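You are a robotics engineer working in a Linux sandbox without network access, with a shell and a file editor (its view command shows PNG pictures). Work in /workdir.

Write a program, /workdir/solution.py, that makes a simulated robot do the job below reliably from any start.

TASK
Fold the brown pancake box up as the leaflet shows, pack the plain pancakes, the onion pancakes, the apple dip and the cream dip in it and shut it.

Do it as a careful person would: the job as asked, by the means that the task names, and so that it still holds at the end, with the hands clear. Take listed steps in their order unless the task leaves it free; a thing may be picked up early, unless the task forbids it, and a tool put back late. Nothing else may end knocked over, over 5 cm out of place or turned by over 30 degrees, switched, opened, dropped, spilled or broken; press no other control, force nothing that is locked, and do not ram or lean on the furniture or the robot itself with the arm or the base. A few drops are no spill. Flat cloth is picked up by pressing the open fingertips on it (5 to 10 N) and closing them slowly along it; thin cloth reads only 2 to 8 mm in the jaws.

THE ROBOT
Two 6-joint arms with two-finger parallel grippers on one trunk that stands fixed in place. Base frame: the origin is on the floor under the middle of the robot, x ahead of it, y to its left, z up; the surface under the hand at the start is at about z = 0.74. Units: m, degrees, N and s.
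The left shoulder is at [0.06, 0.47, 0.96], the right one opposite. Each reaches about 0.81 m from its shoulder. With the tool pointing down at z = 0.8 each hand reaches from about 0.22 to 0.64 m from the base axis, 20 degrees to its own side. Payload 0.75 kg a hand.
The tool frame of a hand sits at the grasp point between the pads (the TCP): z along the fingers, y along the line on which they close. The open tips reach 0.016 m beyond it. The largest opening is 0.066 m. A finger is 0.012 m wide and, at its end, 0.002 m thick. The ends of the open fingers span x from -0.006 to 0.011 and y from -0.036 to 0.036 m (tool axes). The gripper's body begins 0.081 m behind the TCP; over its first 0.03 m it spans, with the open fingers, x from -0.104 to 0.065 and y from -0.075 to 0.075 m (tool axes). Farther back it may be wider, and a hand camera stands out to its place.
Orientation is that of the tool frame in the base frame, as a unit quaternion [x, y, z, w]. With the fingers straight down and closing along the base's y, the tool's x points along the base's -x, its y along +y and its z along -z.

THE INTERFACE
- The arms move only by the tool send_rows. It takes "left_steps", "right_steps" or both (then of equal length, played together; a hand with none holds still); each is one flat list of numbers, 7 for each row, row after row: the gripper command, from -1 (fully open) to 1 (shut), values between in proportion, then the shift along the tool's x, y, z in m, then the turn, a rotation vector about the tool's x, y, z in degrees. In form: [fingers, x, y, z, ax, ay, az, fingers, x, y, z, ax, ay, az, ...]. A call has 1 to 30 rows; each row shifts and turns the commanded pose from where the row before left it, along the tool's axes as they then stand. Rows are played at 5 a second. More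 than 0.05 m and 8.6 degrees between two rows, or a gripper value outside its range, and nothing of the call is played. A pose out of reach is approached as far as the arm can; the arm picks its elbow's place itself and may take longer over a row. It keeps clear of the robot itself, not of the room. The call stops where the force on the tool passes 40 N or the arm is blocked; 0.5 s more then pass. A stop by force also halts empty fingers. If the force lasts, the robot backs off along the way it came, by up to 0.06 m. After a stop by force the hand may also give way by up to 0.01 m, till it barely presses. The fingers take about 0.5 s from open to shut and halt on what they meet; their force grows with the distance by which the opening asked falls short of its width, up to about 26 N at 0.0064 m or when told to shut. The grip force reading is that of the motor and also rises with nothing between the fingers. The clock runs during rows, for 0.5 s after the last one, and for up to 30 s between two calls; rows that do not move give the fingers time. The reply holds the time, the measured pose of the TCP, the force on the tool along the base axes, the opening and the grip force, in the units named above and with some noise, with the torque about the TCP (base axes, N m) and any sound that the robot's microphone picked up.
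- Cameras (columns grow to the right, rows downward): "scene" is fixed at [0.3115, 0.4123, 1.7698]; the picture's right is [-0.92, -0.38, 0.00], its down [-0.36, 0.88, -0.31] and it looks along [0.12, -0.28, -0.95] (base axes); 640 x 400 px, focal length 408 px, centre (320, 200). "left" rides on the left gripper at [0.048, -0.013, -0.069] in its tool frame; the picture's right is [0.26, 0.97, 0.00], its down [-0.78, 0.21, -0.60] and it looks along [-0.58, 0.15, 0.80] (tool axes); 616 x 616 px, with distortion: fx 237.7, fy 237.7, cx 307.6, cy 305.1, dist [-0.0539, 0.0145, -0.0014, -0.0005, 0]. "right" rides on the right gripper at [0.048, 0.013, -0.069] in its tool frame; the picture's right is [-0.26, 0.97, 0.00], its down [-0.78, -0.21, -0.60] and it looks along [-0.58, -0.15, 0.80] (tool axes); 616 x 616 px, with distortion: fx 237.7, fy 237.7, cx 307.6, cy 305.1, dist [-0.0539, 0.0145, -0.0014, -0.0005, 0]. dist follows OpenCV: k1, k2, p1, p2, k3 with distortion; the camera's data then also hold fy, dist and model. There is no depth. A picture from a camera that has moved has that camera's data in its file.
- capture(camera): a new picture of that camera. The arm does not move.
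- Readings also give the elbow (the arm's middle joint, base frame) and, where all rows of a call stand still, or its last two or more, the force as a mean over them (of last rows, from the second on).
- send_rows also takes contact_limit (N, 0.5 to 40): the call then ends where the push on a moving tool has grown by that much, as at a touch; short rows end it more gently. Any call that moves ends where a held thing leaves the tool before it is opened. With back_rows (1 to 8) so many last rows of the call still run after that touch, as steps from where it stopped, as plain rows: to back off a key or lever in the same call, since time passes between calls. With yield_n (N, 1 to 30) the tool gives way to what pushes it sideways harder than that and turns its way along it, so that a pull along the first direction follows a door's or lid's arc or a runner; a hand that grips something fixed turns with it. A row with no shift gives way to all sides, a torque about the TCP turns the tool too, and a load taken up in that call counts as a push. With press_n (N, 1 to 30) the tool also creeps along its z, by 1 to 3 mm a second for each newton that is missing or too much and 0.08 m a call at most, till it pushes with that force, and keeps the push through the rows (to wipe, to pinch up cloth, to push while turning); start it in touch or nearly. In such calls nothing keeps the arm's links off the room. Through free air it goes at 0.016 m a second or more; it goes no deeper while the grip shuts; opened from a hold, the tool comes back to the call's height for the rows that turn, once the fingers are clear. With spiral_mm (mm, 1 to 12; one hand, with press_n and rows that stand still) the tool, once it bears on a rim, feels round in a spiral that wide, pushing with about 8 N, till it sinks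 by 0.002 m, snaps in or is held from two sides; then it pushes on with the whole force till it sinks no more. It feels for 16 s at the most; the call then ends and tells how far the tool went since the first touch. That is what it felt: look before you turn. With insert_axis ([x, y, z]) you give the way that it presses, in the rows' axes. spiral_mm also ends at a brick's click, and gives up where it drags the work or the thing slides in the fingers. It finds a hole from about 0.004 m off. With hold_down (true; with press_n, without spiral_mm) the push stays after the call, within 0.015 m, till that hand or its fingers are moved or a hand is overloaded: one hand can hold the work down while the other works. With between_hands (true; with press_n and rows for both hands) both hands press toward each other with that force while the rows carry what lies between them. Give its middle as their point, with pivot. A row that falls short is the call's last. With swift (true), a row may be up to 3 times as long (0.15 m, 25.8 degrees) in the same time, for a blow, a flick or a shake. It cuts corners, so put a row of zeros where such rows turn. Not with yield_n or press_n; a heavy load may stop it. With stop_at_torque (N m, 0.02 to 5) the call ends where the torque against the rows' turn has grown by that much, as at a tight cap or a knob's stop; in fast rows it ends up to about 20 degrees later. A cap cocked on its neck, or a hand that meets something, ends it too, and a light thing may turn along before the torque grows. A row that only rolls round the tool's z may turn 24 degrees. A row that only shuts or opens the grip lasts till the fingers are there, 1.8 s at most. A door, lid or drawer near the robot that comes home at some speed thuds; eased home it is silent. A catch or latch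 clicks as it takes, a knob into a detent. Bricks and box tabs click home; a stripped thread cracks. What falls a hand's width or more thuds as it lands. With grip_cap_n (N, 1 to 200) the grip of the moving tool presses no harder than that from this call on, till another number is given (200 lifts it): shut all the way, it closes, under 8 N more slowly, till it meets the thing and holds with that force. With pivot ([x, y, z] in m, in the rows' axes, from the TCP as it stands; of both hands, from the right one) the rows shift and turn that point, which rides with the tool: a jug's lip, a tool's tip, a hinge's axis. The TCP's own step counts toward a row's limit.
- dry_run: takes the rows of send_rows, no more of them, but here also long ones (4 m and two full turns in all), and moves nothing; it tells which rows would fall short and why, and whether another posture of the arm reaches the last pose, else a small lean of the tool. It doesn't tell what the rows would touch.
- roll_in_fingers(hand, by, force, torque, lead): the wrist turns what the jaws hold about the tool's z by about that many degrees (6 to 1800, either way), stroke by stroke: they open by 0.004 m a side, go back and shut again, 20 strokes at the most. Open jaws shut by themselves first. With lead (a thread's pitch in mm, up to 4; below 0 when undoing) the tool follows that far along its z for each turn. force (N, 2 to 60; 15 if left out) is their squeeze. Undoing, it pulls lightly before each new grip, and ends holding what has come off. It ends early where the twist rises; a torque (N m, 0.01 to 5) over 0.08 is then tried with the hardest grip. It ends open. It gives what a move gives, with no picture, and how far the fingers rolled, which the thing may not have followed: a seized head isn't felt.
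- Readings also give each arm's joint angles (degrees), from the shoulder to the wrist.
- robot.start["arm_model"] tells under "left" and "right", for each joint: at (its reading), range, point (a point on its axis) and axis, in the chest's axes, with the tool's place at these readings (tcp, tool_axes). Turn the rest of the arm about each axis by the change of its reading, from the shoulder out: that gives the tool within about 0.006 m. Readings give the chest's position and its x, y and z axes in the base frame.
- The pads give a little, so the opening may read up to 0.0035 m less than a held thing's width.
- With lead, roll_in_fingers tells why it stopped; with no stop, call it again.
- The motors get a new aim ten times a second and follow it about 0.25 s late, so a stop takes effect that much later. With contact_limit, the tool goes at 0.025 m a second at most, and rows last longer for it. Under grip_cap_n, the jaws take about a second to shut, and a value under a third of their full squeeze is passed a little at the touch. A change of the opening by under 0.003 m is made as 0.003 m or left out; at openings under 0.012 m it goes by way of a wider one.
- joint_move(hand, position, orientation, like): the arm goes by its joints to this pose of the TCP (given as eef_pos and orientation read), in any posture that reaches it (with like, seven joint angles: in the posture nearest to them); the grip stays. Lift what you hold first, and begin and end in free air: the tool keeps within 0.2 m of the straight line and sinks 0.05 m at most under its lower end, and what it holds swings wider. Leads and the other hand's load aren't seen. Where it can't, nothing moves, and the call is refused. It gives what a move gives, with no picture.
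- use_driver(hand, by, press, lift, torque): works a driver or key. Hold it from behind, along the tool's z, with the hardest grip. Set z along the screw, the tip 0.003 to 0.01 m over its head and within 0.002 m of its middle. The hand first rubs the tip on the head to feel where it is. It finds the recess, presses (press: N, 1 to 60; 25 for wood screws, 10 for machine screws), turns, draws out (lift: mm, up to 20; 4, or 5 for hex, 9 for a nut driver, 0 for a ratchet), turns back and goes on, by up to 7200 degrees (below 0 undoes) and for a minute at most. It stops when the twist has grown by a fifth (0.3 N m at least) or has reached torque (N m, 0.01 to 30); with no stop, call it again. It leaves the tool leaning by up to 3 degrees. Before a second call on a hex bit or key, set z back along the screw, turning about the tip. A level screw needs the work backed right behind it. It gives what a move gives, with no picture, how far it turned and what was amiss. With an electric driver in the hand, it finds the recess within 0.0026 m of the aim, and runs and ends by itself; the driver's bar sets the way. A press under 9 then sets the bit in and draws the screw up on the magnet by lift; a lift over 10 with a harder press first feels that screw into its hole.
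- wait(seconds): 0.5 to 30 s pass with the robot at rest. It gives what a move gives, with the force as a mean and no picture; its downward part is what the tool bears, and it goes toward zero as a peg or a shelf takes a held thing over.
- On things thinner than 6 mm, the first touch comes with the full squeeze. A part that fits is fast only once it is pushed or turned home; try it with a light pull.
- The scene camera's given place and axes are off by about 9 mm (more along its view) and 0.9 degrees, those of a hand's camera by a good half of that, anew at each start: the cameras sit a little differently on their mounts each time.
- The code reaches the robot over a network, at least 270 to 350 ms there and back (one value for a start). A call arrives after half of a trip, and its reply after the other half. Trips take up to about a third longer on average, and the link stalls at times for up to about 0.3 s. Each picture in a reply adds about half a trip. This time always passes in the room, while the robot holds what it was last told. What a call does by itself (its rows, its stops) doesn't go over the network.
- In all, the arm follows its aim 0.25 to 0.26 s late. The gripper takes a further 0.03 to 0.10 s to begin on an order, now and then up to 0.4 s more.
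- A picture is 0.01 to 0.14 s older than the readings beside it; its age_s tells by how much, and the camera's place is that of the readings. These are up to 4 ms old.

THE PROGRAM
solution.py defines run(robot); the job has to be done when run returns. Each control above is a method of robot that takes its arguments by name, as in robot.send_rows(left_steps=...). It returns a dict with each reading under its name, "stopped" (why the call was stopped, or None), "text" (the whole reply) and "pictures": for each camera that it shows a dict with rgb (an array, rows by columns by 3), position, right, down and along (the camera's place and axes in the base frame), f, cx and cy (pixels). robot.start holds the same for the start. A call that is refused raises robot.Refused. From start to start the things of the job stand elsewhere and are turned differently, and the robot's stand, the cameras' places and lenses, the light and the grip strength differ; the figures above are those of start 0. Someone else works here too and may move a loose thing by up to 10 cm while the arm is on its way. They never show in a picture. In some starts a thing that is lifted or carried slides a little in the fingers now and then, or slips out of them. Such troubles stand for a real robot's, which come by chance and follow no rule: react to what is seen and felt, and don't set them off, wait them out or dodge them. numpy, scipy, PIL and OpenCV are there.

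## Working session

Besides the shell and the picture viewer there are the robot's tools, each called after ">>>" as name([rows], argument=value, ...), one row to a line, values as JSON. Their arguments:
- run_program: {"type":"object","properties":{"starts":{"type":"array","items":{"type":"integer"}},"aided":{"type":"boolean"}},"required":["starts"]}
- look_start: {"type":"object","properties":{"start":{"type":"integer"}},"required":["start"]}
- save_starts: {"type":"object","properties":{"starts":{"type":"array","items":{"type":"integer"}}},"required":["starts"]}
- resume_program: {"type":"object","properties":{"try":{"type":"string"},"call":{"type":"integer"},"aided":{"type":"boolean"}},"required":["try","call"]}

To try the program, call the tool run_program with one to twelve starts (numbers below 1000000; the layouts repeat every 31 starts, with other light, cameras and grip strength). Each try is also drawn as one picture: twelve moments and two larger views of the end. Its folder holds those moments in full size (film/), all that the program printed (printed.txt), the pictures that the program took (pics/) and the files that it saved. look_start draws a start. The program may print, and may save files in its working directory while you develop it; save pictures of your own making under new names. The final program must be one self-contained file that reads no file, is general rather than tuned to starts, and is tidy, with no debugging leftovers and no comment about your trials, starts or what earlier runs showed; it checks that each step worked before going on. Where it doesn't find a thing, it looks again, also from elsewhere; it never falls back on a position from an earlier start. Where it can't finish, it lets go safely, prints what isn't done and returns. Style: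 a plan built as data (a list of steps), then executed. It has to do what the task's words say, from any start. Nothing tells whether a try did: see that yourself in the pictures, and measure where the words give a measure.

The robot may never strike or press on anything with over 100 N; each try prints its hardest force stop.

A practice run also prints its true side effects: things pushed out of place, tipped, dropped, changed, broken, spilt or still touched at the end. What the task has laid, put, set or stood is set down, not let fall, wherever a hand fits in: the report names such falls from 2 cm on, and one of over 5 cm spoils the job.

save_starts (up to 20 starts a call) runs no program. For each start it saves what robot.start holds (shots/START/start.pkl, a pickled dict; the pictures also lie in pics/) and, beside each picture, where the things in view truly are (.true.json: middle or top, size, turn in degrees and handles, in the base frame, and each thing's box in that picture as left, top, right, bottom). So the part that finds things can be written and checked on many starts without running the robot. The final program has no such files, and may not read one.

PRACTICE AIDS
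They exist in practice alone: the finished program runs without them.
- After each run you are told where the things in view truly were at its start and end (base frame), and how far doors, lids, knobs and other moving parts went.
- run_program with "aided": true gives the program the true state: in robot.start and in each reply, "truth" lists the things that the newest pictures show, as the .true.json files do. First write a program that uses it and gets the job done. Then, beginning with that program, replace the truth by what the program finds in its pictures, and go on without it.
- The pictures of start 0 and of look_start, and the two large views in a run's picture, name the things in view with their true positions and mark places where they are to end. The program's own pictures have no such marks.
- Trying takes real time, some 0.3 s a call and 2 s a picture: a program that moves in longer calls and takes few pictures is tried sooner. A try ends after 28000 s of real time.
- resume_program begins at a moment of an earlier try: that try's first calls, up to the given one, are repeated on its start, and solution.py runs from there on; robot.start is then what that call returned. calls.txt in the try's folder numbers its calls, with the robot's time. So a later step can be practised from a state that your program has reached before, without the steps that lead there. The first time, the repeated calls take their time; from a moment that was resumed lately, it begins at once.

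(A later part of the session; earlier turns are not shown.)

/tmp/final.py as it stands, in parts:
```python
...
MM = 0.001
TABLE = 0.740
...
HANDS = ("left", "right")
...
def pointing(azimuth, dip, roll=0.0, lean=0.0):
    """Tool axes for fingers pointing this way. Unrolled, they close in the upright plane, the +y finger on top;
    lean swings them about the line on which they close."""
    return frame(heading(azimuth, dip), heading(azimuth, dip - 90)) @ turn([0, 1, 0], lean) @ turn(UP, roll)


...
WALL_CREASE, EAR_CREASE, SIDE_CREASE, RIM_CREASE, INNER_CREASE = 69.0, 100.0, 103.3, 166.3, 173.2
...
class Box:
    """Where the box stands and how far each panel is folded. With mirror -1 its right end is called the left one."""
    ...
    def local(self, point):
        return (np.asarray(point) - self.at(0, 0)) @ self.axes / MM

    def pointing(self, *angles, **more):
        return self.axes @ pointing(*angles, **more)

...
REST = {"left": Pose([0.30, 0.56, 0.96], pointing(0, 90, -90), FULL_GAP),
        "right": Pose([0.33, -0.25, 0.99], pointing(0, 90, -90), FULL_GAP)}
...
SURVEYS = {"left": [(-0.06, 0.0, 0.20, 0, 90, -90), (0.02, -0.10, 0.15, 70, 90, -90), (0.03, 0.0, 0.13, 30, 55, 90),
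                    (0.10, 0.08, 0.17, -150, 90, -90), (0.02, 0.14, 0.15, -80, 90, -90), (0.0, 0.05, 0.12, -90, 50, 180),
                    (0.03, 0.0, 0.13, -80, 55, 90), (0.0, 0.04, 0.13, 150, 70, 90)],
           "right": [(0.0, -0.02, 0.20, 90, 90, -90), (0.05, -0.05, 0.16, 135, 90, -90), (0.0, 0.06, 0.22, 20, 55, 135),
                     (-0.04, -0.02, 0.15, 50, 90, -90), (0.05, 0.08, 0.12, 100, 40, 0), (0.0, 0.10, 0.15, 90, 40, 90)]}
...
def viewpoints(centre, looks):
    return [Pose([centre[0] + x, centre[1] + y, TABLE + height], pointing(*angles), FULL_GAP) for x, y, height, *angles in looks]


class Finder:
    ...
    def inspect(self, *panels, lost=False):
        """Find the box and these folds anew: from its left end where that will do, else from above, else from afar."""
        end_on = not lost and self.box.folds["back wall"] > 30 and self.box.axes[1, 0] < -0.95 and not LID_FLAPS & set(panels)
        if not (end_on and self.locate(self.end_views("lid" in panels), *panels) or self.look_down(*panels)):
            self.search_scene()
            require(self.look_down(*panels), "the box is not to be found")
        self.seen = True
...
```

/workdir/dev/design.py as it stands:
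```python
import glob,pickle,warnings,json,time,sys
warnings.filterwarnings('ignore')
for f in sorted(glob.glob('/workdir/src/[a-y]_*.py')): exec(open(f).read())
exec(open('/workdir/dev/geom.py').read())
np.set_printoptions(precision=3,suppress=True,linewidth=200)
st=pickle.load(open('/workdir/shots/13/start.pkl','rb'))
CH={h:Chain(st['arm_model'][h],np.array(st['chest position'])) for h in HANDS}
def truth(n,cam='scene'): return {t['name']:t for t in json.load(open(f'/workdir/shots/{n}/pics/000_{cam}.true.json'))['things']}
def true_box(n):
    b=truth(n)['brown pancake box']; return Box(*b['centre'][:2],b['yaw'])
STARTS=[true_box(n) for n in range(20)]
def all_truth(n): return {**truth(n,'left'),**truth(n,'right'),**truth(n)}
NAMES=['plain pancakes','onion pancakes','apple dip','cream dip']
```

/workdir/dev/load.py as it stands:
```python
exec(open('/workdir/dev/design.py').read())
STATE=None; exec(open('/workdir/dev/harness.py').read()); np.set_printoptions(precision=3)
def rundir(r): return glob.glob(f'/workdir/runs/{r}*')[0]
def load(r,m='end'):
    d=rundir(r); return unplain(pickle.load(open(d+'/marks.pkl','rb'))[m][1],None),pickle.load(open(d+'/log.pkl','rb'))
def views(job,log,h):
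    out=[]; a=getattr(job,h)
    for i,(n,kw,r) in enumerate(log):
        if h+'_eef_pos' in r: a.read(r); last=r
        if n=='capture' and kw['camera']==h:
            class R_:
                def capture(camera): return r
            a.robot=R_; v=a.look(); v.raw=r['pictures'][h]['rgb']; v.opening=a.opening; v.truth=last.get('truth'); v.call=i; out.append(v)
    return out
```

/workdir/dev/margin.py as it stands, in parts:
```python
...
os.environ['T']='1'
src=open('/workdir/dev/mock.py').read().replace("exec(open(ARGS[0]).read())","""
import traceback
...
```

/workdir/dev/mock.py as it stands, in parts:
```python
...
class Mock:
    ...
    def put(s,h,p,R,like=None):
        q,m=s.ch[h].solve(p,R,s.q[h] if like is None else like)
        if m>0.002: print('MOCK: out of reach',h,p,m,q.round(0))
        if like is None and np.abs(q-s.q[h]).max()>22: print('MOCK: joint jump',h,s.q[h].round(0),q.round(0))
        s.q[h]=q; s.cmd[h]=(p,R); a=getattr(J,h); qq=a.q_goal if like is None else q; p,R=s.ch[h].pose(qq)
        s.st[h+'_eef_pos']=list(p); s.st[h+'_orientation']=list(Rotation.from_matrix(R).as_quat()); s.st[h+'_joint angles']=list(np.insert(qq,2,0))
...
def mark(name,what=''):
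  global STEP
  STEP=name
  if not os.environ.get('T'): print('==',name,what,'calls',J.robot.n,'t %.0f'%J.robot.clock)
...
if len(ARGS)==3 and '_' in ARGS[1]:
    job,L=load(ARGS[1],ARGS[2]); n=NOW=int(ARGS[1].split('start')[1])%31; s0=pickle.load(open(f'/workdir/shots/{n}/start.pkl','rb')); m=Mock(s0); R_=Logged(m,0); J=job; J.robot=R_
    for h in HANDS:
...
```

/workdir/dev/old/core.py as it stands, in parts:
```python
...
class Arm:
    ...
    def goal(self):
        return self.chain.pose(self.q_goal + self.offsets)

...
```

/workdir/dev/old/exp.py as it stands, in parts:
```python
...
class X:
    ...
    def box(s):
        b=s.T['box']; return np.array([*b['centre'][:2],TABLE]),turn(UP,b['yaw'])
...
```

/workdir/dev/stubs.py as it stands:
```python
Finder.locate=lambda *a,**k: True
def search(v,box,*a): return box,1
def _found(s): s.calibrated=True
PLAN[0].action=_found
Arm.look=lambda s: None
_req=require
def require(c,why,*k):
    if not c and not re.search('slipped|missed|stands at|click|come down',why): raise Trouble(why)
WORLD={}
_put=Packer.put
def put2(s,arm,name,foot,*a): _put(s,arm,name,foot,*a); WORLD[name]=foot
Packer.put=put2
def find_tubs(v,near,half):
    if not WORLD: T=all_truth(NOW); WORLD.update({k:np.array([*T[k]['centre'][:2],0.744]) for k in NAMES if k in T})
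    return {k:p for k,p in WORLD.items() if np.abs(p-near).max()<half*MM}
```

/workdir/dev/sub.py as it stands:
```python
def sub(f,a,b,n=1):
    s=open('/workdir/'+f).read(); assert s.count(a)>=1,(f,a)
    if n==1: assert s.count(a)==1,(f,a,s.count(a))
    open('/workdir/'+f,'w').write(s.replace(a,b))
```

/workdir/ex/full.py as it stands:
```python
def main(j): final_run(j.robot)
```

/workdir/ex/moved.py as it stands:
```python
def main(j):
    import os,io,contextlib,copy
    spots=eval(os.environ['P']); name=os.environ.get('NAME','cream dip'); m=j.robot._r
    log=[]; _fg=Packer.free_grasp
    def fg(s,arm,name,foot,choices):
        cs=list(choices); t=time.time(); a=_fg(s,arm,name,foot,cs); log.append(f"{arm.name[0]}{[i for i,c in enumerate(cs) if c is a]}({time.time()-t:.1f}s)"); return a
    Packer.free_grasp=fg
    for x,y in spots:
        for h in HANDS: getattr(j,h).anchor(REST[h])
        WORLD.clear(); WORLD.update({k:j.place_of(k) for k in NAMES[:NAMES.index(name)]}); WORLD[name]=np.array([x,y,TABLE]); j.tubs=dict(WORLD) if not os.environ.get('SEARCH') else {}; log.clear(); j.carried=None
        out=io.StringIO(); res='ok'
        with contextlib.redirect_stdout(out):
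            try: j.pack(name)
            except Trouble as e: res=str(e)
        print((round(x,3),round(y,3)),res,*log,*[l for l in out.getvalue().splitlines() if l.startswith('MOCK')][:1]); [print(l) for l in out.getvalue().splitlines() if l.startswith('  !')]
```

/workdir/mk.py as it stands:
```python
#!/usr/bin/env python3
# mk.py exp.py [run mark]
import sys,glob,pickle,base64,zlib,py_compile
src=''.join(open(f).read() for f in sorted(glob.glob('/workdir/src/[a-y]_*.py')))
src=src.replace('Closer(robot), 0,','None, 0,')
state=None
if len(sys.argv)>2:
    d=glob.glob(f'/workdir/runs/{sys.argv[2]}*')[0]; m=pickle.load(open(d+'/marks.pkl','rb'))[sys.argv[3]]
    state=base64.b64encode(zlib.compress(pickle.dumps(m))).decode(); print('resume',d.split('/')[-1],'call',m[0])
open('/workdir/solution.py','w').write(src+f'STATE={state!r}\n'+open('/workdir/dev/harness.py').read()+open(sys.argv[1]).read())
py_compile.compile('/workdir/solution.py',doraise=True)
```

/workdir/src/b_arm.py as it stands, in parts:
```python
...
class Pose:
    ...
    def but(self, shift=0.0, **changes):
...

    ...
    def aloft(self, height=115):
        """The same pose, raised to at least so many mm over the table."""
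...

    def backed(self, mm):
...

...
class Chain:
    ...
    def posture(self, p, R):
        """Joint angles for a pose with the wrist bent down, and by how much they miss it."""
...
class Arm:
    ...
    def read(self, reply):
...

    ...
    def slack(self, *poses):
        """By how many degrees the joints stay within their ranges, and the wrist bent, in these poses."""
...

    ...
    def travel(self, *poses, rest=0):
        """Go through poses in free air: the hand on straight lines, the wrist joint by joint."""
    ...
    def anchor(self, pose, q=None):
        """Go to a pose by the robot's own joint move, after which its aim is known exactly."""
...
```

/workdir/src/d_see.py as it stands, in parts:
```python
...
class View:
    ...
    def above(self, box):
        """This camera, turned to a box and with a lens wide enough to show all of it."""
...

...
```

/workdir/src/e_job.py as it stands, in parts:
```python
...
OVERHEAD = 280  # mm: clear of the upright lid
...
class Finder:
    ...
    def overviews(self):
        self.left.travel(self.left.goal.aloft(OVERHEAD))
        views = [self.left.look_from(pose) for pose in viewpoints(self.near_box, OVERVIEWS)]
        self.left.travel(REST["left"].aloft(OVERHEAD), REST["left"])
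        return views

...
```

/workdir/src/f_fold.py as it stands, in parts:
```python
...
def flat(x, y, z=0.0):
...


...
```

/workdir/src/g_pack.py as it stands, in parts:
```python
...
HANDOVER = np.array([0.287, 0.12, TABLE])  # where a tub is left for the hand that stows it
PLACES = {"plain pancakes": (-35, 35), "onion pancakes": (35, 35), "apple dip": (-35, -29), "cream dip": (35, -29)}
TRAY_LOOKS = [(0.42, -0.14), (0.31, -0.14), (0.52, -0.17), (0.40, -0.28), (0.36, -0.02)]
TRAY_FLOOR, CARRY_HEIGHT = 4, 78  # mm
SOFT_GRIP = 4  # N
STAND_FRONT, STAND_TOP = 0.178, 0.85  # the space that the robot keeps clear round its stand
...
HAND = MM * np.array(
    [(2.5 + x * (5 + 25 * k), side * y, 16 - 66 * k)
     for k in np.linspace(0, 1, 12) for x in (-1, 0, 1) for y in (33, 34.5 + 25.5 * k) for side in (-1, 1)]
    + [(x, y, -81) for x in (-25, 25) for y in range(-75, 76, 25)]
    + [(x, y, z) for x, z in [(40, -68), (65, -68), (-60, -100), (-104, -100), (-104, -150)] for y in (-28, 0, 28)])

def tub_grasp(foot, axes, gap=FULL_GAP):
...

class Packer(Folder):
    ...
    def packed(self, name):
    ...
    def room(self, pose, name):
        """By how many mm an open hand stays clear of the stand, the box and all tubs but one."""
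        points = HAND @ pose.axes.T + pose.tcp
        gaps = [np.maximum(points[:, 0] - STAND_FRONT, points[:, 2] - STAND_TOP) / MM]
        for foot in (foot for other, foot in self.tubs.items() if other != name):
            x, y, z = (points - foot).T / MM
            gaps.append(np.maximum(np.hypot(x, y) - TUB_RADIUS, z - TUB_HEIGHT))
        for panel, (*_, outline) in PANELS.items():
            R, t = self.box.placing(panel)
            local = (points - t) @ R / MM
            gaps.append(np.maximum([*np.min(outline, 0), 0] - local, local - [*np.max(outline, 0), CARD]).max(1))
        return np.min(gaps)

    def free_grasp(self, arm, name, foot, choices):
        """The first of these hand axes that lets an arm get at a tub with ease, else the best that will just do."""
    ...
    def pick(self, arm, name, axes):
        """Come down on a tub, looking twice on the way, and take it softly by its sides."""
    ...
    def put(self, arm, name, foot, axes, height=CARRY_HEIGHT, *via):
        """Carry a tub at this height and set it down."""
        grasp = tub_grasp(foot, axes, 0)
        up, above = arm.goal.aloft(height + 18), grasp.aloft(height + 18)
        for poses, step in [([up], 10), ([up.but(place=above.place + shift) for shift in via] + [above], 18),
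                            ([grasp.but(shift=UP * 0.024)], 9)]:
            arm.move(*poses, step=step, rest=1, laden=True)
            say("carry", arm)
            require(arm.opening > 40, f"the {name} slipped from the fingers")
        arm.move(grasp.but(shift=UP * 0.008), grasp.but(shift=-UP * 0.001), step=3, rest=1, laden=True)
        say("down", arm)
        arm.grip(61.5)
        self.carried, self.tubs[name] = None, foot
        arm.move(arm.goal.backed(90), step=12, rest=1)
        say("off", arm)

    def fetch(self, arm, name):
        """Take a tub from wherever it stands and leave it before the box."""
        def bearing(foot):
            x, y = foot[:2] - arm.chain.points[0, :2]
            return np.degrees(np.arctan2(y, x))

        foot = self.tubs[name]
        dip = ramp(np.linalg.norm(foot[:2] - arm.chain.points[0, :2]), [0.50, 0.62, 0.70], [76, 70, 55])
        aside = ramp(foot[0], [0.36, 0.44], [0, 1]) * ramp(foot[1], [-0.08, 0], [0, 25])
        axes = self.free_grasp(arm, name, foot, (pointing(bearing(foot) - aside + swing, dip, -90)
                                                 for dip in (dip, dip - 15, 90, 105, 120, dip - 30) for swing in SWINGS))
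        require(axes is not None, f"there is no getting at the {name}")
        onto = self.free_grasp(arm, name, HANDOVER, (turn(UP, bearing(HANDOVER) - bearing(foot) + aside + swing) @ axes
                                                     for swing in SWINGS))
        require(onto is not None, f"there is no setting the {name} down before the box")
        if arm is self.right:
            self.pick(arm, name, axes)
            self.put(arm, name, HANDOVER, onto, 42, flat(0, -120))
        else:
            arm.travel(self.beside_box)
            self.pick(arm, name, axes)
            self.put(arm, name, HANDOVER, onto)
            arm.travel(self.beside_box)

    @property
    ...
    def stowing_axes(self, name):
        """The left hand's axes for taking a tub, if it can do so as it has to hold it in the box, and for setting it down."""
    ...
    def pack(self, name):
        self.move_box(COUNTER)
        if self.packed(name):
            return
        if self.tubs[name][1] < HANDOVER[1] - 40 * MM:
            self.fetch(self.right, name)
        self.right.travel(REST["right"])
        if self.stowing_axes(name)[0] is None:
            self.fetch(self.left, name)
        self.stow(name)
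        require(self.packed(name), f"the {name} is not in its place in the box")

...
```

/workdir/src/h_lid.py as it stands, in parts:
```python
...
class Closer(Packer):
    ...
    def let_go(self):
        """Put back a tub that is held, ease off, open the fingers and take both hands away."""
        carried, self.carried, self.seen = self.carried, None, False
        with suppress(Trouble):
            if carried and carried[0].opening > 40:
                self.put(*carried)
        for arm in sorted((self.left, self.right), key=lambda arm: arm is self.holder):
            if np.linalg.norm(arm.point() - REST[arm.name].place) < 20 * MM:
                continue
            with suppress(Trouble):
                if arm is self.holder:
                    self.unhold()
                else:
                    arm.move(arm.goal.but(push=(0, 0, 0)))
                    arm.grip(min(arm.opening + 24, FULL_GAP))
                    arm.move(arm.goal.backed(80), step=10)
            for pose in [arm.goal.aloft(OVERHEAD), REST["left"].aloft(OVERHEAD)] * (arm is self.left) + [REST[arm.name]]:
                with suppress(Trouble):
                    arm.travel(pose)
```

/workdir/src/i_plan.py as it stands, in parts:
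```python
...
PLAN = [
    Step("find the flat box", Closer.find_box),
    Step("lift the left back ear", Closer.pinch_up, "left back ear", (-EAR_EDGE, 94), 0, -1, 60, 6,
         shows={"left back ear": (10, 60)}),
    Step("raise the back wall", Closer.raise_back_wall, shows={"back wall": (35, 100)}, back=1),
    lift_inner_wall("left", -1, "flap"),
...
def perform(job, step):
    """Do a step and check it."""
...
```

```bash
cd /workdir && python3 - <<'E'
exec(open('/workdir/dev/sub.py').read())
sub('dev/mock.py',"s0=pickle.load(open(f'/workdir/shots/{n}/start.pkl','rb')); m=Mock(s0)","s0=L[0][2] if 'arm_model' in L[0][2] else pickle.load(open(f'/workdir/shots/{n}/start.pkl','rb')); del L; m=Mock(s0)")
E
(FAST=1 T=1 P='[(x,y) for x in (.2,.225,.25,.27,.287,.305,.32) for y in (.03,.075,.09,.12,.17,.22)]' python3 dev/mock.py ex/moved.py 069_start20 30 2>&1 | cut -c1-200 > /tmp/a.txt &
FAST=1 T=1 P='[(.269,.198),(.35,.05),(.38,.06),(.45,.06),(.52,.07),(.58,.06),(.611,-.036),(.591,-.116),(.66,-.02),(.70,-.05),(.68,-.15),(.22,-.1),(.25,-.2),(.22,-.25),(.3,-.27),(.5,-.28),(.395,.175),(.39,.14),(.42,.135),(.41,.165),(.39,.135)]' python3 dev/mock.py ex/moved.py 069_start20 30 2>&1 | cut -c1-200 > /tmp/b.txt; wait); cat /tmp/a.txt /tmp/b.txt
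```

```text
(0.2, 0.03) ok r[28](0.2s) r[5](0.1s) l[0](0.0s) l[0](0.0s)
(0.2, 0.075) ok r[10](0.1s) r[7](0.2s) l[0](0.0s) l[0](0.0s)
(0.2, 0.09) ok l[](0.1s) l[27](0.2s) l[6](0.1s) l[0](0.0s)
(0.2, 0.12) ok l[](0.1s) l[27](0.2s) l[6](0.1s) l[0](0.0s)
(0.2, 0.17) ok l[](0.1s) l[27](0.2s) l[6](0.1s) l[0](0.0s)
(0.2, 0.22) ok l[](0.1s) l[11](0.1s) l[0](0.0s) l[0](0.0s)
(0.225, 0.03) ok r[8](0.1s) r[5](0.1s) l[0](0.0s) l[0](0.0s)
(0.225, 0.075) ok r[8](0.1s) r[5](0.1s) l[0](0.0s) l[0](0.0s)
(0.225, 0.09) ok l[7](0.1s) l[7](0.1s)
(0.225, 0.12) ok l[7](0.1s) l[7](0.1s)
(0.225, 0.17) ok l[7](0.1s) l[7](0.1s)
(0.225, 0.22) ok l[7](0.1s) l[7](0.1s)
(0.25, 0.03) ok r[6](0.1s) r[3](0.1s) l[0](0.0s) l[0](0.0s)
(0.25, 0.075) ok r[6](0.1s) r[1](0.0s) l[0](0.0s) l[0](0.0s)
(0.25, 0.09) ok l[5](0.1s) l[5](0.1s)
(0.25, 0.12) ok l[5](0.1s) l[5](0.1s)
(0.25, 0.17) ok l[5](0.1s) l[5](0.1s)
(0.25, 0.22) ok l[5](0.1s) l[5](0.1s)
(0.27, 0.03) ok r[0](0.0s) r[0](0.0s) l[0](0.0s) l[0](0.0s)
(0.27, 0.075) ok r[0](0.0s) r[0](0.0s) l[0](0.0s) l[0](0.0s)
(0.27, 0.09) ok l[0](0.0s) l[0](0.0s)
(0.27, 0.12) ok l[0](0.0s) l[0](0.0s)
(0.27, 0.17) ok l[0](0.0s) l[0](0.0s)
(0.27, 0.22) ok l[0](0.0s) l[0](0.0s)
(0.287, 0.03) ok r[0](0.0s) r[0](0.0s) l[0](0.0s) l[0](0.0s)
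(0.287, 0.075) ok r[0](0.0s) r[0](0.0s) l[0](0.0s) l[0](0.0s)
(0.287, 0.09) ok l[0](0.0s) l[0](0.0s)
(0.287, 0.12) ok l[0](0.0s) l[0](0.0s)
(0.287, 0.17) ok l[0](0.0s) l[0](0.0s)
(0.287, 0.22) ok l[0](0.0s) l[0](0.0s)
(0.305, 0.03) ok r[0](0.0s) r[0](0.0s) l[0](0.0s) l[0](0.0s)
(0.305, 0.075) ok r[0](0.0s) r[0](0.0s) l[0](0.0s) l[0](0.0s)
(0.305, 0.09) ok l[1](0.0s) l[1](0.0s)
(0.305, 0.12) ok l[5](0.1s) l[5](0.1s)
(0.305, 0.17) ok l[5](0.1s) l[5](0.1s)
(0.305, 0.22) ok l[5](0.1s) l[5](0.1s)
(0.32, 0.03) ok r[0](0.0s) r[0](0.0s) l[0](0.0s) l[0](0.0s)
(0.32, 0.075) ok r[0](0.0s) r[0](0.0s) l[0](0.0s) l[0](0.0s)
(0.32, 0.09) ok l[3](0.0s) l[3](0.0s)
(0.32, 0.12) ok l[5](0.1s) l[5](0.0s)
(0.32, 0.17) ok l[7](0.1s) l[7](0.1s)
(0.32, 0.22) ok l[7](0.1s) l[7](0.1s)
(0.269, 0.198) ok l[0](0.0s) l[0](0.0s)
(0.35, 0.05) ok r[0](0.0s) r[0](0.0s) l[0](0.0s) l[0](0.0s)
(0.38, 0.06) ok r[0](0.0s) r[0](0.0s) l[0](0.0s) l[0](0.0s)
(0.45, 0.06) ok r[4](0.1s) r[0](0.0s) l[0](0.0s) l[0](0.0s)
(0.52, 0.07) ok r[22](0.3s) r[1](0.0s) l[0](0.0s) l[0](0.0s)
(0.58, 0.06) there is no getting at the cream dip r[](3.9s)
(0.611, -0.036) ok r[22](0.9s) r[1](0.0s) l[0](0.0s) l[0](0.0s)
(0.591, -0.116) ok r[0](0.0s) r[0](0.0s) l[0](0.0s) l[0](0.0s)
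(0.66, -0.02) there is no getting at the cream dip r[](5.4s)
(0.7, -0.05) there is no getting at the cream dip r[](5.4s)
(0.68, -0.15) ok r[0](0.0s) r[0](0.0s) l[0](0.0s) l[0](0.0s)
(0.22, -0.1) ok r[10](0.1s) r[7](0.2s) l[0](0.0s) l[0](0.0s)
(0.25, -0.2) ok r[8](0.1s) r[5](0.2s) l[0](0.0s) l[0](0.0s)
(0.22, -0.25) ok r[12](0.1s) r[9](0.3s) l[0](0.0s) l[0](0.0s)
(0.3, -0.27) ok r[3](0.1s) r[2](0.1s) l[0](0.0s) l[0](0.0s)
(0.5, -0.28) ok r[0](0.0s) r[0](0.0s) l[0](0.0s) l[0](0.0s)
(0.395, 0.175) ok
(0.39, 0.14) there is no getting at the cream dip l[](0.1s) l[](0.8s)
(0.42, 0.135) there is no getting at the cream dip l[](0.1s) l[](0.8s)
(0.41, 0.165) ok
(0.39, 0.135) there is no getting at the cream dip l[](0.1s) l[](0.8s)
```

```bash
cd /workdir && python3 - <<'E'
exec(open('/workdir/dev/sub.py').read())
sub('src/g_pack.py','''        gaps = [np.maximum(points[:, 0] - STAND_FRONT, points[:, 2] - STAND_TOP) / MM]
''','''        gaps = [np.maximum(points[:, 0] - STAND_FRONT, points[:, 2] - STAND_TOP) / MM,
                (points[:, 2] - TABLE) / MM - TRAY_RIM * (HAND[:, 2] < -0.03)]
''')
sub('src/g_pack.py','TRAY_FLOOR, CARRY_HEIGHT = 4, 78  # mm','TRAY_FLOOR, TRAY_RIM, CARRY_HEIGHT = 4, 13, 78  # mm')
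sub('src/g_pack.py','stays clear of the stand, the box and all tubs but one','stays clear of the stand, the tray, the box and all tubs but one')
E
cat > /tmp/t.py <<'E'
exec(open('/workdir/dev/load.py').read())
j,L=load('069_start20','30'); del L
a=j.right
j.tubs={'o':np.array([.498,-.093,.744]),'a':np.array([.591,-.116,.744]),'c':np.array([.518,-.013,.744])}
for foot in ([.611,-.036,.744],[.63,-.02,.744],[.518,-.013,.744],[.56,.0,.744]):
  foot=np.array(foot); name='c' if foot[0]<.58 else 'p'
  x,y=foot[:2]-a.chain.points[0,:2]; b=np.degrees(np.arctan2(y,x)); print(foot,b,np.hypot(x,y))
  for dip in (70,62,55,48,40,33):
    out=[]
    for az in (-10,0,10,20,30,40,50,60,70):
        P=[tub_grasp(foot,pointing(az,dip,-90)).backed(m) for m in (0,40,90)]
        out.append('%4.0f/%-4.0f'%(min(j.room(p,name) for p in P),a.slack(*P)))
    print(dip,*out)
print(a.chain.posture(*(lambda p:(p.tcp,p.axes))(tub_grasp(np.array([.611,-.036,.744]),pointing(24,55,-90)))))
E
python3 /tmp/t.py
```

```text
[ 0.611 -0.036  0.744] 38.15040787209415 0.7045239860366369
70   10/-inf    6/-inf    5/-inf    5/-inf   10/-inf   11/-inf   11/-inf   11/-inf   11/-inf
62    9/-inf    6/-inf    3/-inf    4/-inf    6/0      10/0      10/-inf   11/-inf   11/-inf
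55    2/-inf    5/-inf    2/0       2/0       2/0       6/1       8/0      11/0      11/0   
48    5/-inf    5/0      -1/0      -2/3       0/5       2/3       4/5       5/2       5/0   
40   -9/-inf   -9/0      -9/2      -4/6      -4/-6     -2/-13    -4/-2     -9/5      -9/0   
33  -21/-inf  -21/0     -14/3      -8/5      -7/-6     -6/-12    -5/-2    -10/5     -11/1   
[ 0.63  -0.02   0.744] 38.216823295163586 0.7293495688686885
70   11/-inf   11/-inf   11/-inf   11/-inf   11/-inf   11/-inf   11/-inf   11/-inf   11/-inf
62   11/-inf   11/-inf   11/-inf   11/-inf   11/-inf   11/-inf   11/-inf   11/-inf   11/-inf
55   11/-inf    6/-inf   10/-inf    9/-inf   11/-inf   11/-inf   11/-inf   11/-inf   11/-inf
48    5/-inf    5/-inf    5/-inf    5/-inf    6/0       5/0       5/0       5/-inf    5/-inf
40   -9/-inf   -9/-inf   -9/-inf   -9/0       2/-4     -7/-9     -9/-0     -9/0      -9/-inf
33   -8/-inf  -10/-inf  -15/-inf  -10/0      -3/-6     -7/-12   -21/-2    -13/0     -19/-inf
[ 0.518 -0.013  0.744] 44.82374710941552 0.6500011540268682
70    6/-inf    2/0       1/1       5/3      10/5      11/6      11/6      11/5       7/3   
62    6/0       1/3       3/7       4/10      6/11     10/12     11/12     11/11     11/9   
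55   -1/0       5/6       2/10      2/13      2/12      6/8       9/8      11/12     11/12  
48    8/1       6/7      -1/11     -2/12      0/3       2/-4      4/-4      5/3       5/12  
40    9/1       6/7      -3/12     -4/9      -4/-1     -2/-10    -4/-10    -9/-0     -9/10  
33   -3/0      -3/7      -3/11     -8/12     -7/4      -6/-1     -5/-1    -10/5     -11/13  
[0.56  0.    0.744] 43.12884393788813 0.6892564766366329
70   -1/-inf    3/-inf    5/-inf    5/-inf    5/-inf    6/-inf   11/-inf   11/-inf   11/-inf
62   -1/-inf    1/-inf    7/-inf    2/0       5/0      11/0      11/0      11/0      11/0   
55    0/-inf    1/0       5/0       3/3       9/5      11/6      11/6      11/4      11/1   
48   -0/-inf    3/0       5/2       4/6       5/6       5/0       5/2       5/8       5/5   
40   -0/-inf    1/0       3/4       5/8      -6/-1     -9/-12    -9/-8     -9/3      -9/7   
33   -3/-inf   -3/0      -3/4      -3/8      -6/-0    -16/-8     -8/-6    -11/3     -15/7   
(array([ 40.135,  68.5  ,  37.41 , -12.175,  40.834,  19.875]), np.float64(0.00019198758018196445))
```

```bash
cd /workdir && python3 - <<'E'
exec(open('/workdir/dev/sub.py').read())
sub('src/g_pack.py','for dip in (dip, dip - 15, 90, 105, 120, dip - 30)','for dip in (dip, dip - 7, dip - 14, 90, 105, 120)')
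E
cat > ex/early.py <<'E'
def main(j):
    import os,io,contextlib
    for x,y,yaw in eval(os.environ['P']):
        for h in HANDS: getattr(j,h).anchor(REST[h])
        j.box=Box(x,y,yaw); j.held=j.holder=None; out=io.StringIO(); res='ok'
        with contextlib.redirect_stdout(out):
            try:
                for p in viewpoints(j.near_box,SURVEYS['left']): j.left.travel(p)
                j.left.travel(REST['left'])
                for i in (1,2): perform(j,PLAN[i])
            except Trouble as e: res=str(e)
        print((x,y,yaw),res,*[l for l in out.getvalue().splitlines() if l.startswith('MOCK')][:1]); [print(l) for l in out.getvalue().splitlines() if l.startswith('  !')]
E
(FAST=1 T=1 P='[(x,y,a) for x in (.29,.35) for y in (.14,.22,.3,.38) for a in (-52,-70,-90,-110,-127)]' python3 dev/mock.py ex/early.py 070_start21 1 2>&1 | cut -c1-200 > /tmp/a.txt &
FAST=1 T=1 P='[(x,y,a) for x in (.41,.46) for y in (.14,.22,.3,.38) for a in (-52,-70,-90,-110,-127)]' python3 dev/mock.py ex/early.py 070_start21 1 2>&1 | cut -c1-200 > /tmp/b.txt; wait); cat /tmp/a.txt /tmp/b.txt | grep -v ') ok$'; cat /tmp/a.txt /tmp/b.txt | grep -c ') ok$'
```

```text
(0.41, 0.14, -110) the left arm does not reach [0.549 0.247 1.02 ]
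(0.41, 0.14, -127) the left arm does not reach [0.574 0.202 1.02 ]
(0.46, 0.14, -70) the left arm does not reach [0.501 0.302 0.792]
(0.46, 0.14, -90) the left arm does not reach [0.554 0.282 0.789]
(0.46, 0.14, -110) the left arm does not reach [0.598 0.244 0.786]
(0.46, 0.14, -127) the left arm does not reach [0.639 0.222 0.79 ]
(0.46, 0.22, -127) the left arm does not reach [0.639 0.302 0.79 ]
(0.46, 0.38, -127) the left arm does not reach [0.629 0.464 0.826]
72
```

```bash
cd /workdir && python3 - <<'E'
exec(open('/workdir/dev/sub.py').read())
sub('src/e_job.py','''        self.left.travel(self.left.goal.aloft(OVERHEAD))
        views''','''        with suppress(Trouble):
            self.left.travel(self.left.goal.aloft(OVERHEAD))
        views''')
E
(T=1 LIM=6 SEARCH=1 P='[(.269,.198),(.2,.12),(.225,.17),(.32,.17),(.2,.03)]' timeout 500 python3 dev/mock.py ex/moved.py 069_start20 30 2>&1 | cut -c1-200 > /tmp/a.txt &
T=1 LIM=6 P='[(.611,-.036),(.45,.06),(.52,.07),(.22,-.1),(.3,-.27),(.35,-.11),(.305,.12)]' timeout 500 python3 dev/mock.py ex/moved.py 069_start20 30 2>&1 | cut -c1-200 > /tmp/b.txt; wait); cat /tmp/a.txt /tmp/b.txt | grep -v 'LIMIT [4-8] '
```

```text
(0.269, 0.198) ok l[0](0.0s) l[0](0.0s)
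(0.2, 0.12) the left arm does not reach [0.272 0.12  0.836] l[](0.1s) l[29](0.2s) l[7](0.1s)
  !  l fetch:140/pick:96 guard:5(finger@6/8)
(0.225, 0.17) ok l[7](0.1s) l[7](0.1s)
(0.32, 0.17) ok l[7](0.1s) l[7](0.1s)
(0.2, 0.03) ok r[28](0.2s) r[5](0.1s) l[0](0.0s) l[0](0.0s)
(0.611, -0.036) ok r[18](0.7s) r[2](0.0s) l[0](0.0s) l[0](0.0s)
  !  r put2:11/put:110 guard:-5(cam@18/39) Q5 6
(0.45, 0.06) ok r[4](0.1s) r[0](0.0s) l[0](0.0s) l[0](0.0s)
(0.52, 0.07) ok r[40](0.7s) r[1](0.0s) l[0](0.0s) l[0](0.0s)
  !  r pick:92/look_from:188  Q5 18
  !  r put2:11/put:110 guard:5(rail@13/22) LIMIT 0 [  61.   31.  114.  174.   13. -174.] Q5 9
(0.22, -0.1) ok r[10](0.1s) r[7](0.2s) l[0](0.0s) l[0](0.0s)
  !  r put2:11/put:113  LIMIT 3 [ 66.  65.  38.   8.  64. -28.]
  !  r put2:11/put:115  LIMIT 3 [ 66.  65.  38.   8.  64. -28.]
(0.3, -0.27) ok r[3](0.1s) r[2](0.1s) l[0](0.0s) l[0](0.0s)
  !  r put2:11/put:113  LIMIT 3 [70. 65. 38. -3. 64. 19.]
  !  r put2:11/put:115  LIMIT 3 [70. 65. 38. -3. 64. 19.]
(0.35, -0.11) ok r[0](0.0s) r[0](0.0s) l[0](0.0s) l[0](0.0s)
(0.305, 0.12) ok l[5](0.1s) l[5](0.1s)
```

```bash
cd /workdir && python3 - <<'E'
exec(open('/workdir/dev/sub.py').read())
sub('src/g_pack.py','''        if arm is self.right:
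            self.pick(arm, name, axes)
            self.put(arm, name, HANDOVER, onto, 42, flat(0, -120))
        else:
            arm.travel(self.beside_box)
            self.pick(arm, name, axes)
            self.put(arm, name, HANDOVER, onto)
            arm.travel(self.beside_box)
''','''        self.pick(arm, name, axes)
        self.put(arm, name, HANDOVER, onto, 42, flat(20, -85))
''')
sub('src/g_pack.py','''    def fetch(self, arm, name):
        """Take a tub from wherever it stands and leave it before the box."""''','''    def fetch(self, name):
        """The right hand takes a tub from wherever it stands and leaves it before the box."""''')
sub('src/g_pack.py','''        foot = self.tubs[name]
        dip =''','''        arm, foot = self.right, self.tubs[name]
        require(self.box.local(foot)[0] > SIDE_CREASE or self.box.local(foot)[1] < -WALL_CREASE, f"the {name} is out of reach")
        dip =''')
sub('src/g_pack.py','''        if self.tubs[name][1] < HANDOVER[1] - 40 * MM:
            self.fetch(self.right, name)
        self.right.travel(REST["right"])
        if self.stowing_axes(name)[0] is None:
            self.fetch(self.left, name)
''','''        if self.tubs[name][1] < HANDOVER[1] - 40 * MM or self.stowing_axes(name)[0] is None:
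            self.fetch(name)
        self.right.travel(REST["right"])
''')
sub('src/g_pack.py','([up.but(place=above.place + shift) for shift in via] + [above], 18)','([above.but(shift=shift) for shift in via] + [above], 18)')
E
(T=1 LIM=10 P='[(.2,.12),(.205,.18),(.2,.03),(.22,-.1),(.3,-.27),(.35,-.11),(.28,-.08),(.44,-.145)]' timeout 500 python3 dev/mock.py ex/moved.py 069_start20 30 2>&1 | cut -c1-200 > /tmp/a.txt &
T=1 LIM=10 P='[(.611,-.036),(.591,-.116),(.518,-.013),(.45,.0),(.45,.06),(.52,.07),(.56,.0),(.38,-.03)]' timeout 500 python3 dev/mock.py ex/moved.py 069_start20 30 2>&1 | cut -c1-200 > /tmp/b.txt; wait); cat /tmp/a.txt /tmp/b.txt | grep -v '[0-9]  LIMIT [3-8] '
```

```text
(0.2, 0.12) there is no getting at the cream dip l[](0.1s) r[](0.9s)
(0.205, 0.18) there is no getting at the cream dip l[](0.1s) r[](1.2s)
(0.2, 0.03) ok r[28](0.2s) r[5](0.1s) l[0](0.0s)
  !  r fetch:136/pick:96 guard:9(finger@6/8)
  !  r put2:11/put:115 front wall:6(finger@0/3) right front ear:6(finger@0/3) right outer:6(finger@0/3) LIMIT 6 [ 63.  62.  46.  21.  57. -58.]
(0.22, -0.1) ok r[10](0.1s) r[7](0.2s) l[0](0.0s)
(0.3, -0.27) ok r[3](0.1s) r[2](0.1s) l[0](0.0s)
(0.35, -0.11) ok r[0](0.0s) r[0](0.0s) l[0](0.0s)
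(0.28, -0.08) ok r[0](0.0s) r[0](0.0s) l[0](0.0s)
(0.44, -0.145) ok r[0](0.0s) r[0](0.0s) l[0](0.0s)
(0.611, -0.036) ok r[18](0.7s) r[2](0.0s) l[0](0.0s)
  !  r fetch:136/pick:96 easel:-10(tip@6/8) LIMIT 4 [ 41.  65.  49. -22.  28.  29.]
  !  r fetch:136/pick:99 easel:4(tip@0/5) LIMIT 4 [ 41.  65.  49. -22.  28.  29.]
  !  r put2:11/put:110 easel:7(tip@0/6) LIMIT 5 [ 41.  64.  49. -21.  29.  29.]
(0.591, -0.116) ok r[0](0.0s) r[0](0.0s) l[0](0.0s)
(0.518, -0.013) ok r[0](0.0s) r[0](0.0s) l[0](0.0s)
(0.45, 0.0) ok r[0](0.0s) r[0](0.0s) l[0](0.0s)
(0.45, 0.06) ok r[4](0.0s) r[0](0.0s) l[0](0.0s)
(0.52, 0.07) ok r[40](0.7s) r[1](0.0s) l[0](0.0s)
  !  r pick:92/look_from:188  Q5 18
  !  r fetch:136/pick:96 right wing:0(d405@6/8) LIMIT 4 [ 45.  65.  53.  45.  21. -58.] Q5 19
  !  r fetch:136/pick:99 right wing:0(d405@0/5) LIMIT 4 [ 45.  65.  53.  45.  21. -58.]
  !  r put2:11/put:110 right wing:1(d405@0/6) LIMIT 5 [ 45.  64.  53.  44.  21. -57.]
(0.56, 0.0) ok r[2](0.0s) r[0](0.0s) l[0](0.0s)
(0.38, -0.03) ok r[0](0.0s) r[0](0.0s) l[0](0.0s)
```

```bash
cd /workdir && python3 - <<'E'
exec(open('/workdir/dev/sub.py').read())
sub('src/g_pack.py','''    + [(x, y, z) for x, z in [(40, -68), (65, -68), (-60, -100), (-104, -100), (-104, -150)] for y in (-28, 0, 28)])''','''    + [(x, y, -68) for x in (40, 65) for y in (-28, 0, 28)]
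    + [(x, y, z) for x in (-104, -82, -60) for y in (-25, 0, 25) for z in (-150, -125, -100)])''')
E
cat > ex/part.py <<'E'
def main(j):
    import os
    for i in range(int(os.environ.get('N',len(PLAN)))):
        mark(f'{i}',PLAN[i].what)
        if os.environ.get('RETRY') and i>0: j.let_go(); j.inspect(*PLAN[i].shows)
        perform(j,PLAN[i])
    print('DONE',[j.packed(n) for n in PLACES])
E
(FAST=1 T=1 python3 dev/mock.py ex/part.py 9 | tail -3 & FAST=1 T=1 python3 dev/mock.py ex/part.py 13 | tail -3; wait); ./mk.py ex/full.py
```

```text
spot cream dip [0.287 0.12  0.74 ] 0
in box {'plain pancakes': array([-35.,  35.]), 'onion pancakes': array([35., 35.]), 'apple dip': array([-35., -29.]), 'cream dip': array([ 35., -29.])}
DONE [np.True_, np.True_, np.True_, np.True_]
spot cream dip [0.287 0.12  0.74 ] 0
in box {'plain pancakes': array([-35.,  35.]), 'onion pancakes': array([35., 35.]), 'apple dip': array([-35., -29.]), 'cream dip': array([ 35., -29.])}
DONE [np.True_, np.True_, np.True_, np.True_]
```

>>> run_program(starts=[52])

```text
start 52: the program ran to its end; ended at 1631 s after 608 calls; force stops 0; side effects: none; picture: runs/071_start52/film.png
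truly, at the start (base frame, m): brown pancake box middle [0.432, 0.36, 0.741], turned -84.0 degrees; plain pancakes middle [0.611, -0.036, 0.757], turned -104.0 degrees; brown pancake box inside top [0.436, 0.36, 0.743], turned -84.0 degrees; onion pancakes middle [0.498, -0.093, 0.757], turned -104.0 degrees; apple dip middle [0.591, -0.116, 0.757], turned -104.0 degrees; cream dip middle [0.518, -0.013, 0.757], turned -104.0 degrees; brown pancake box back wall middle [0.532, 0.37, 0.741], turned to -0.0 degrees (shut 90.0, open 0.0); brown pancake box front wall middle [0.333, 0.349, 0.741], turned to 0.0 degrees (shut 90.0, open 0.0); brown pancake box right outer wall middle [0.447, 0.225, 0.741], turned to 0.0 degrees (shut 90.0, open 0.0); brown pancake box left outer wall middle [0.418, 0.494, 0.741], turned to 0.0 degrees (shut 90.0, open 0.0); brown pancake box right back ear middle [0.545, 0.24, 0.741], turned to 0.0 degrees (shut 90.0, open 0.0); brown pancake box right wall top middle [0.45, 0.191, 0.741], turned to 0.0 degrees (shut 90.0, open 0.0); brown pancake box right front ear middle [0.347, 0.219, 0.741], turned to -0.0 degrees (shut 90.0, open 0.0); small red tray middle [0.555, -0.065, 0.746], turned -104.0 degrees; brown pancake box right inner wall middle [0.454, 0.157, 0.741], turned to 0.0 degrees (shut 90.0, open 0.0); brown pancake box left back ear middle [0.517, 0.5, 0.741], turned to 0.0 degrees (shut 90.0, open 0.0)
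truly, at the end (base frame, m): brown pancake box left wall top middle [0.418, 0.301, 0.804], turned to 94.0 degrees (shut 90.0, open 0.0); brown pancake box left outer wall middle [0.417, 0.304, 0.773], turned to 89.6 degrees (shut 90.0, open 0.0); brown pancake box left lid wing middle [0.417, 0.293, 0.779], turned to 90.0 degrees (shut 90.0, open 0.0); brown pancake box left inner wall middle [0.418, 0.297, 0.773], turned to 85.3 degrees (shut 90.0, open 0.0); small red tray middle [0.555, -0.065, 0.746], turned -104.0 degrees; brown pancake box lid middle [0.423, 0.201, 0.802], turned to 90.8 degrees (shut 90.0, open 0.0); brown pancake box front wall middle [0.354, 0.197, 0.773], turned to 89.2 degrees (shut 90.0, open 0.0); brown pancake box tuck flap middle [0.357, 0.197, 0.772], turned to 88.8 degrees (shut 90.0, open 0.0); brown pancake box right wall top middle [0.429, 0.101, 0.804], turned to 94.8 degrees (shut 90.0, open 0.0); brown pancake box right outer wall middle [0.429, 0.097, 0.773], turned to 89.6 degrees (shut 90.0, open 0.0); brown pancake box right inner wall middle [0.429, 0.104, 0.773], turned to 85.2 degrees (shut 90.0, open 0.0); brown pancake box back wall middle [0.491, 0.205, 0.773], turned to 91.1 degrees (shut 90.0, open 0.0)
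truly, parts that move: brown pancake box back wall turns from 90 (shut) to 0 (open) degrees: -0 at the start, -0.1 to 152.4 on the way, 91.1 at the end; brown pancake box front wall turns from 90 (shut) to 0 (open) degrees: 0 at the start, 0 to 151 on the way, 89.2 at the end; brown pancake box right outer wall turns from 90 (shut) to 0 (open) degrees: 0 at the start, -3.4 to 90.4 on the way, 89.6 at the end; brown pancake box left outer wall turns from 90 (shut) to 0 (open) degrees: 0 at the start, -0.7 to 90.5 on the way, 89.6 at the end; brown pancake box right back ear turns from 90 (shut) to 0 (open) degrees: 0 at the start, -35.5 to 157.9 on the way, 89.6 at the end; brown pancake box right wall top turns from 90 (shut) to 0 (open) degrees: 0 at the start, -0.4 to 97.3 on the way, 94.8 at the end; brown pancake box right front ear turns from 90 (shut) to 0 (open) degrees: -0 at the start, -35.8 to 167.8 on the way, 89.6 at the end; brown pancake box right inner wall turns from 90 (shut) to 0 (open) degrees: 0 at the start, 0 to 111.7 on the way, 85.2 at the end
(-2.2,5.0,-1.9) F(-1,-7,3) op49.8 | 
#534 eased l(-102,29,113) e(0.6,1.0,-2.9) F(0,-6,6) op50.0 | 
  fit [-7.4 -2.7  0.1] 332 agree 0.99 left wing 92 lid -2
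#541 looked l(-361,-101,222) e(1.5,0.4,1.8) F(1,1,4) op65.9 | 
== 34 bend the lid's right wing #541 t=1443 
#547 hold l(85,-16,61) e(-0.6,-0.3,-1.9) F(-4,-2,26) op60.0 | 
#549 behind r(-131,89,114) e(-0.9,-1.6,-1.5) F(-10,-12,6) op50.0 | 
#550 swung 15 r(-130,45,112) e(4.4,-9.3,-3.1) F(7,16,-8) op50.3 | 
#551 swung 30 r(-124,35,111) e(5.9,-10.0,-3.9) F(8,16,-9) op50.3 | 
#552 swung 50 r(-115,26,111) e(6.4,-9.5,-3.8) F(7,14,-11) op50.3 | 
#553 swung 90 r(-83,14,119) e(10.5,-15.2,0.5) F(-14,-11,4) op50.0 | 
#554 swung 130 r(-68,41,120) e(-1.5,-1.5,-0.4) F(-14,-12,5) op50.0 | 
#555 swung 166 r(-59,75,117) e(-7.3,8.6,-0.4) F(-13,-13,7) op49.6 | 
#556 eased r(-103,29,117) e(0.1,-1.0,-0.6) F(13,13,-8) op50.0 | 
  fit [ 1.  -2.6 -0.1] 366 agree 1.00 right wing 93 lid -2
#566 looked l(-363,-101,222) e(-0.2,0.1,1.6) F(0,1,4) op65.9 | 
== 35 lower the lid #566 t=1516 
#569 hold r(99,-21,64) e(-0.6,-5.7,-1.5) F(6,-10,31) op60.0 | 
#571 behind l(-18,95,171) e(2.4,1.7,-1.1) F(1,1,4) op0.0 | 
#572 broken l(-18,32,163) e(2.4,-0.1,-5.2) F(9,15,-1) op0.0 | 
#573 lowered l(-19,-11,135) e(1.3,1.2,-3.4) F(9,11,-0) op0.0 | 
#574 far l(-19,-30,106) e(1.3,1.6,-3.3) F(-0,1,6) op0.0 | 
#575 eased l(-20,15,157) e(-0.0,0.6,-2.8) F(-7,-10,-1) op0.0 | 
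  fit [-2.5 -0.2  0. ] 322 agree 0.93 lid 37
#581 looked l(-200,-18,118) e(-0.3,-0.4,-1.9) F(-0,1,5) op65.7 | 
== 36 shut the lid #581 t=1566 
#585 astride l(-19,-4,127) e(1.4,-0.6,-5.5) F(8,9,-2) op56.0 | 
#586 astride l(-18,-10,122) e(1.7,-2.5,-5.2) F(8,5,-1) op49.8 | 
#587 astride l(-18,-14,117) e(1.5,-3.0,-5.8) F(8,3,-2) op38.2 | 
#588 astride l(-18,-23,106) e(1.8,-4.6,-5.8) F(0,-3,7) op38.0 | 
#589 STOP stopped in row 3 (left hand): the held thing left the tool; the commanded pose is now the measured one
#591 astride l(-18,-27,98) e(1.9,-3.8,-2.6) F(9,3,-5) op37.4 | 
#592 astride l(-20,-28,88) e(0.4,-1.7,-2.2) F(-6,-6,5) op40.9 | 
#593 freed l(-23,-27,81) e(-3.0,1.3,-3.1) F(-7,-4,2) op65.9 | 
#594 down l(-23,-30,64) e(-3.0,0.3,-4.5) F(-0,2,6) op65.9 | 
#595 pushed l(-23,-30,62) e(-3.3,0.4,-5.8) F(-2,0,10) op65.9 | 
#596 off l(-21,-35,114) e(-0.9,-0.5,-3.8) F(2,2,-8) op65.9 | 
  fit [ 0.9 -0.4 -0. ] 499 agree 0.98 lid 86
#606 looked l(-200,-21,119) e(0.1,0.3,-0.6) F(-0,1,4) op65.9 | 
== 37 take the hands away #606 t=1624 
The box is folded, packed and shut.
== end  #608 t=1631
```

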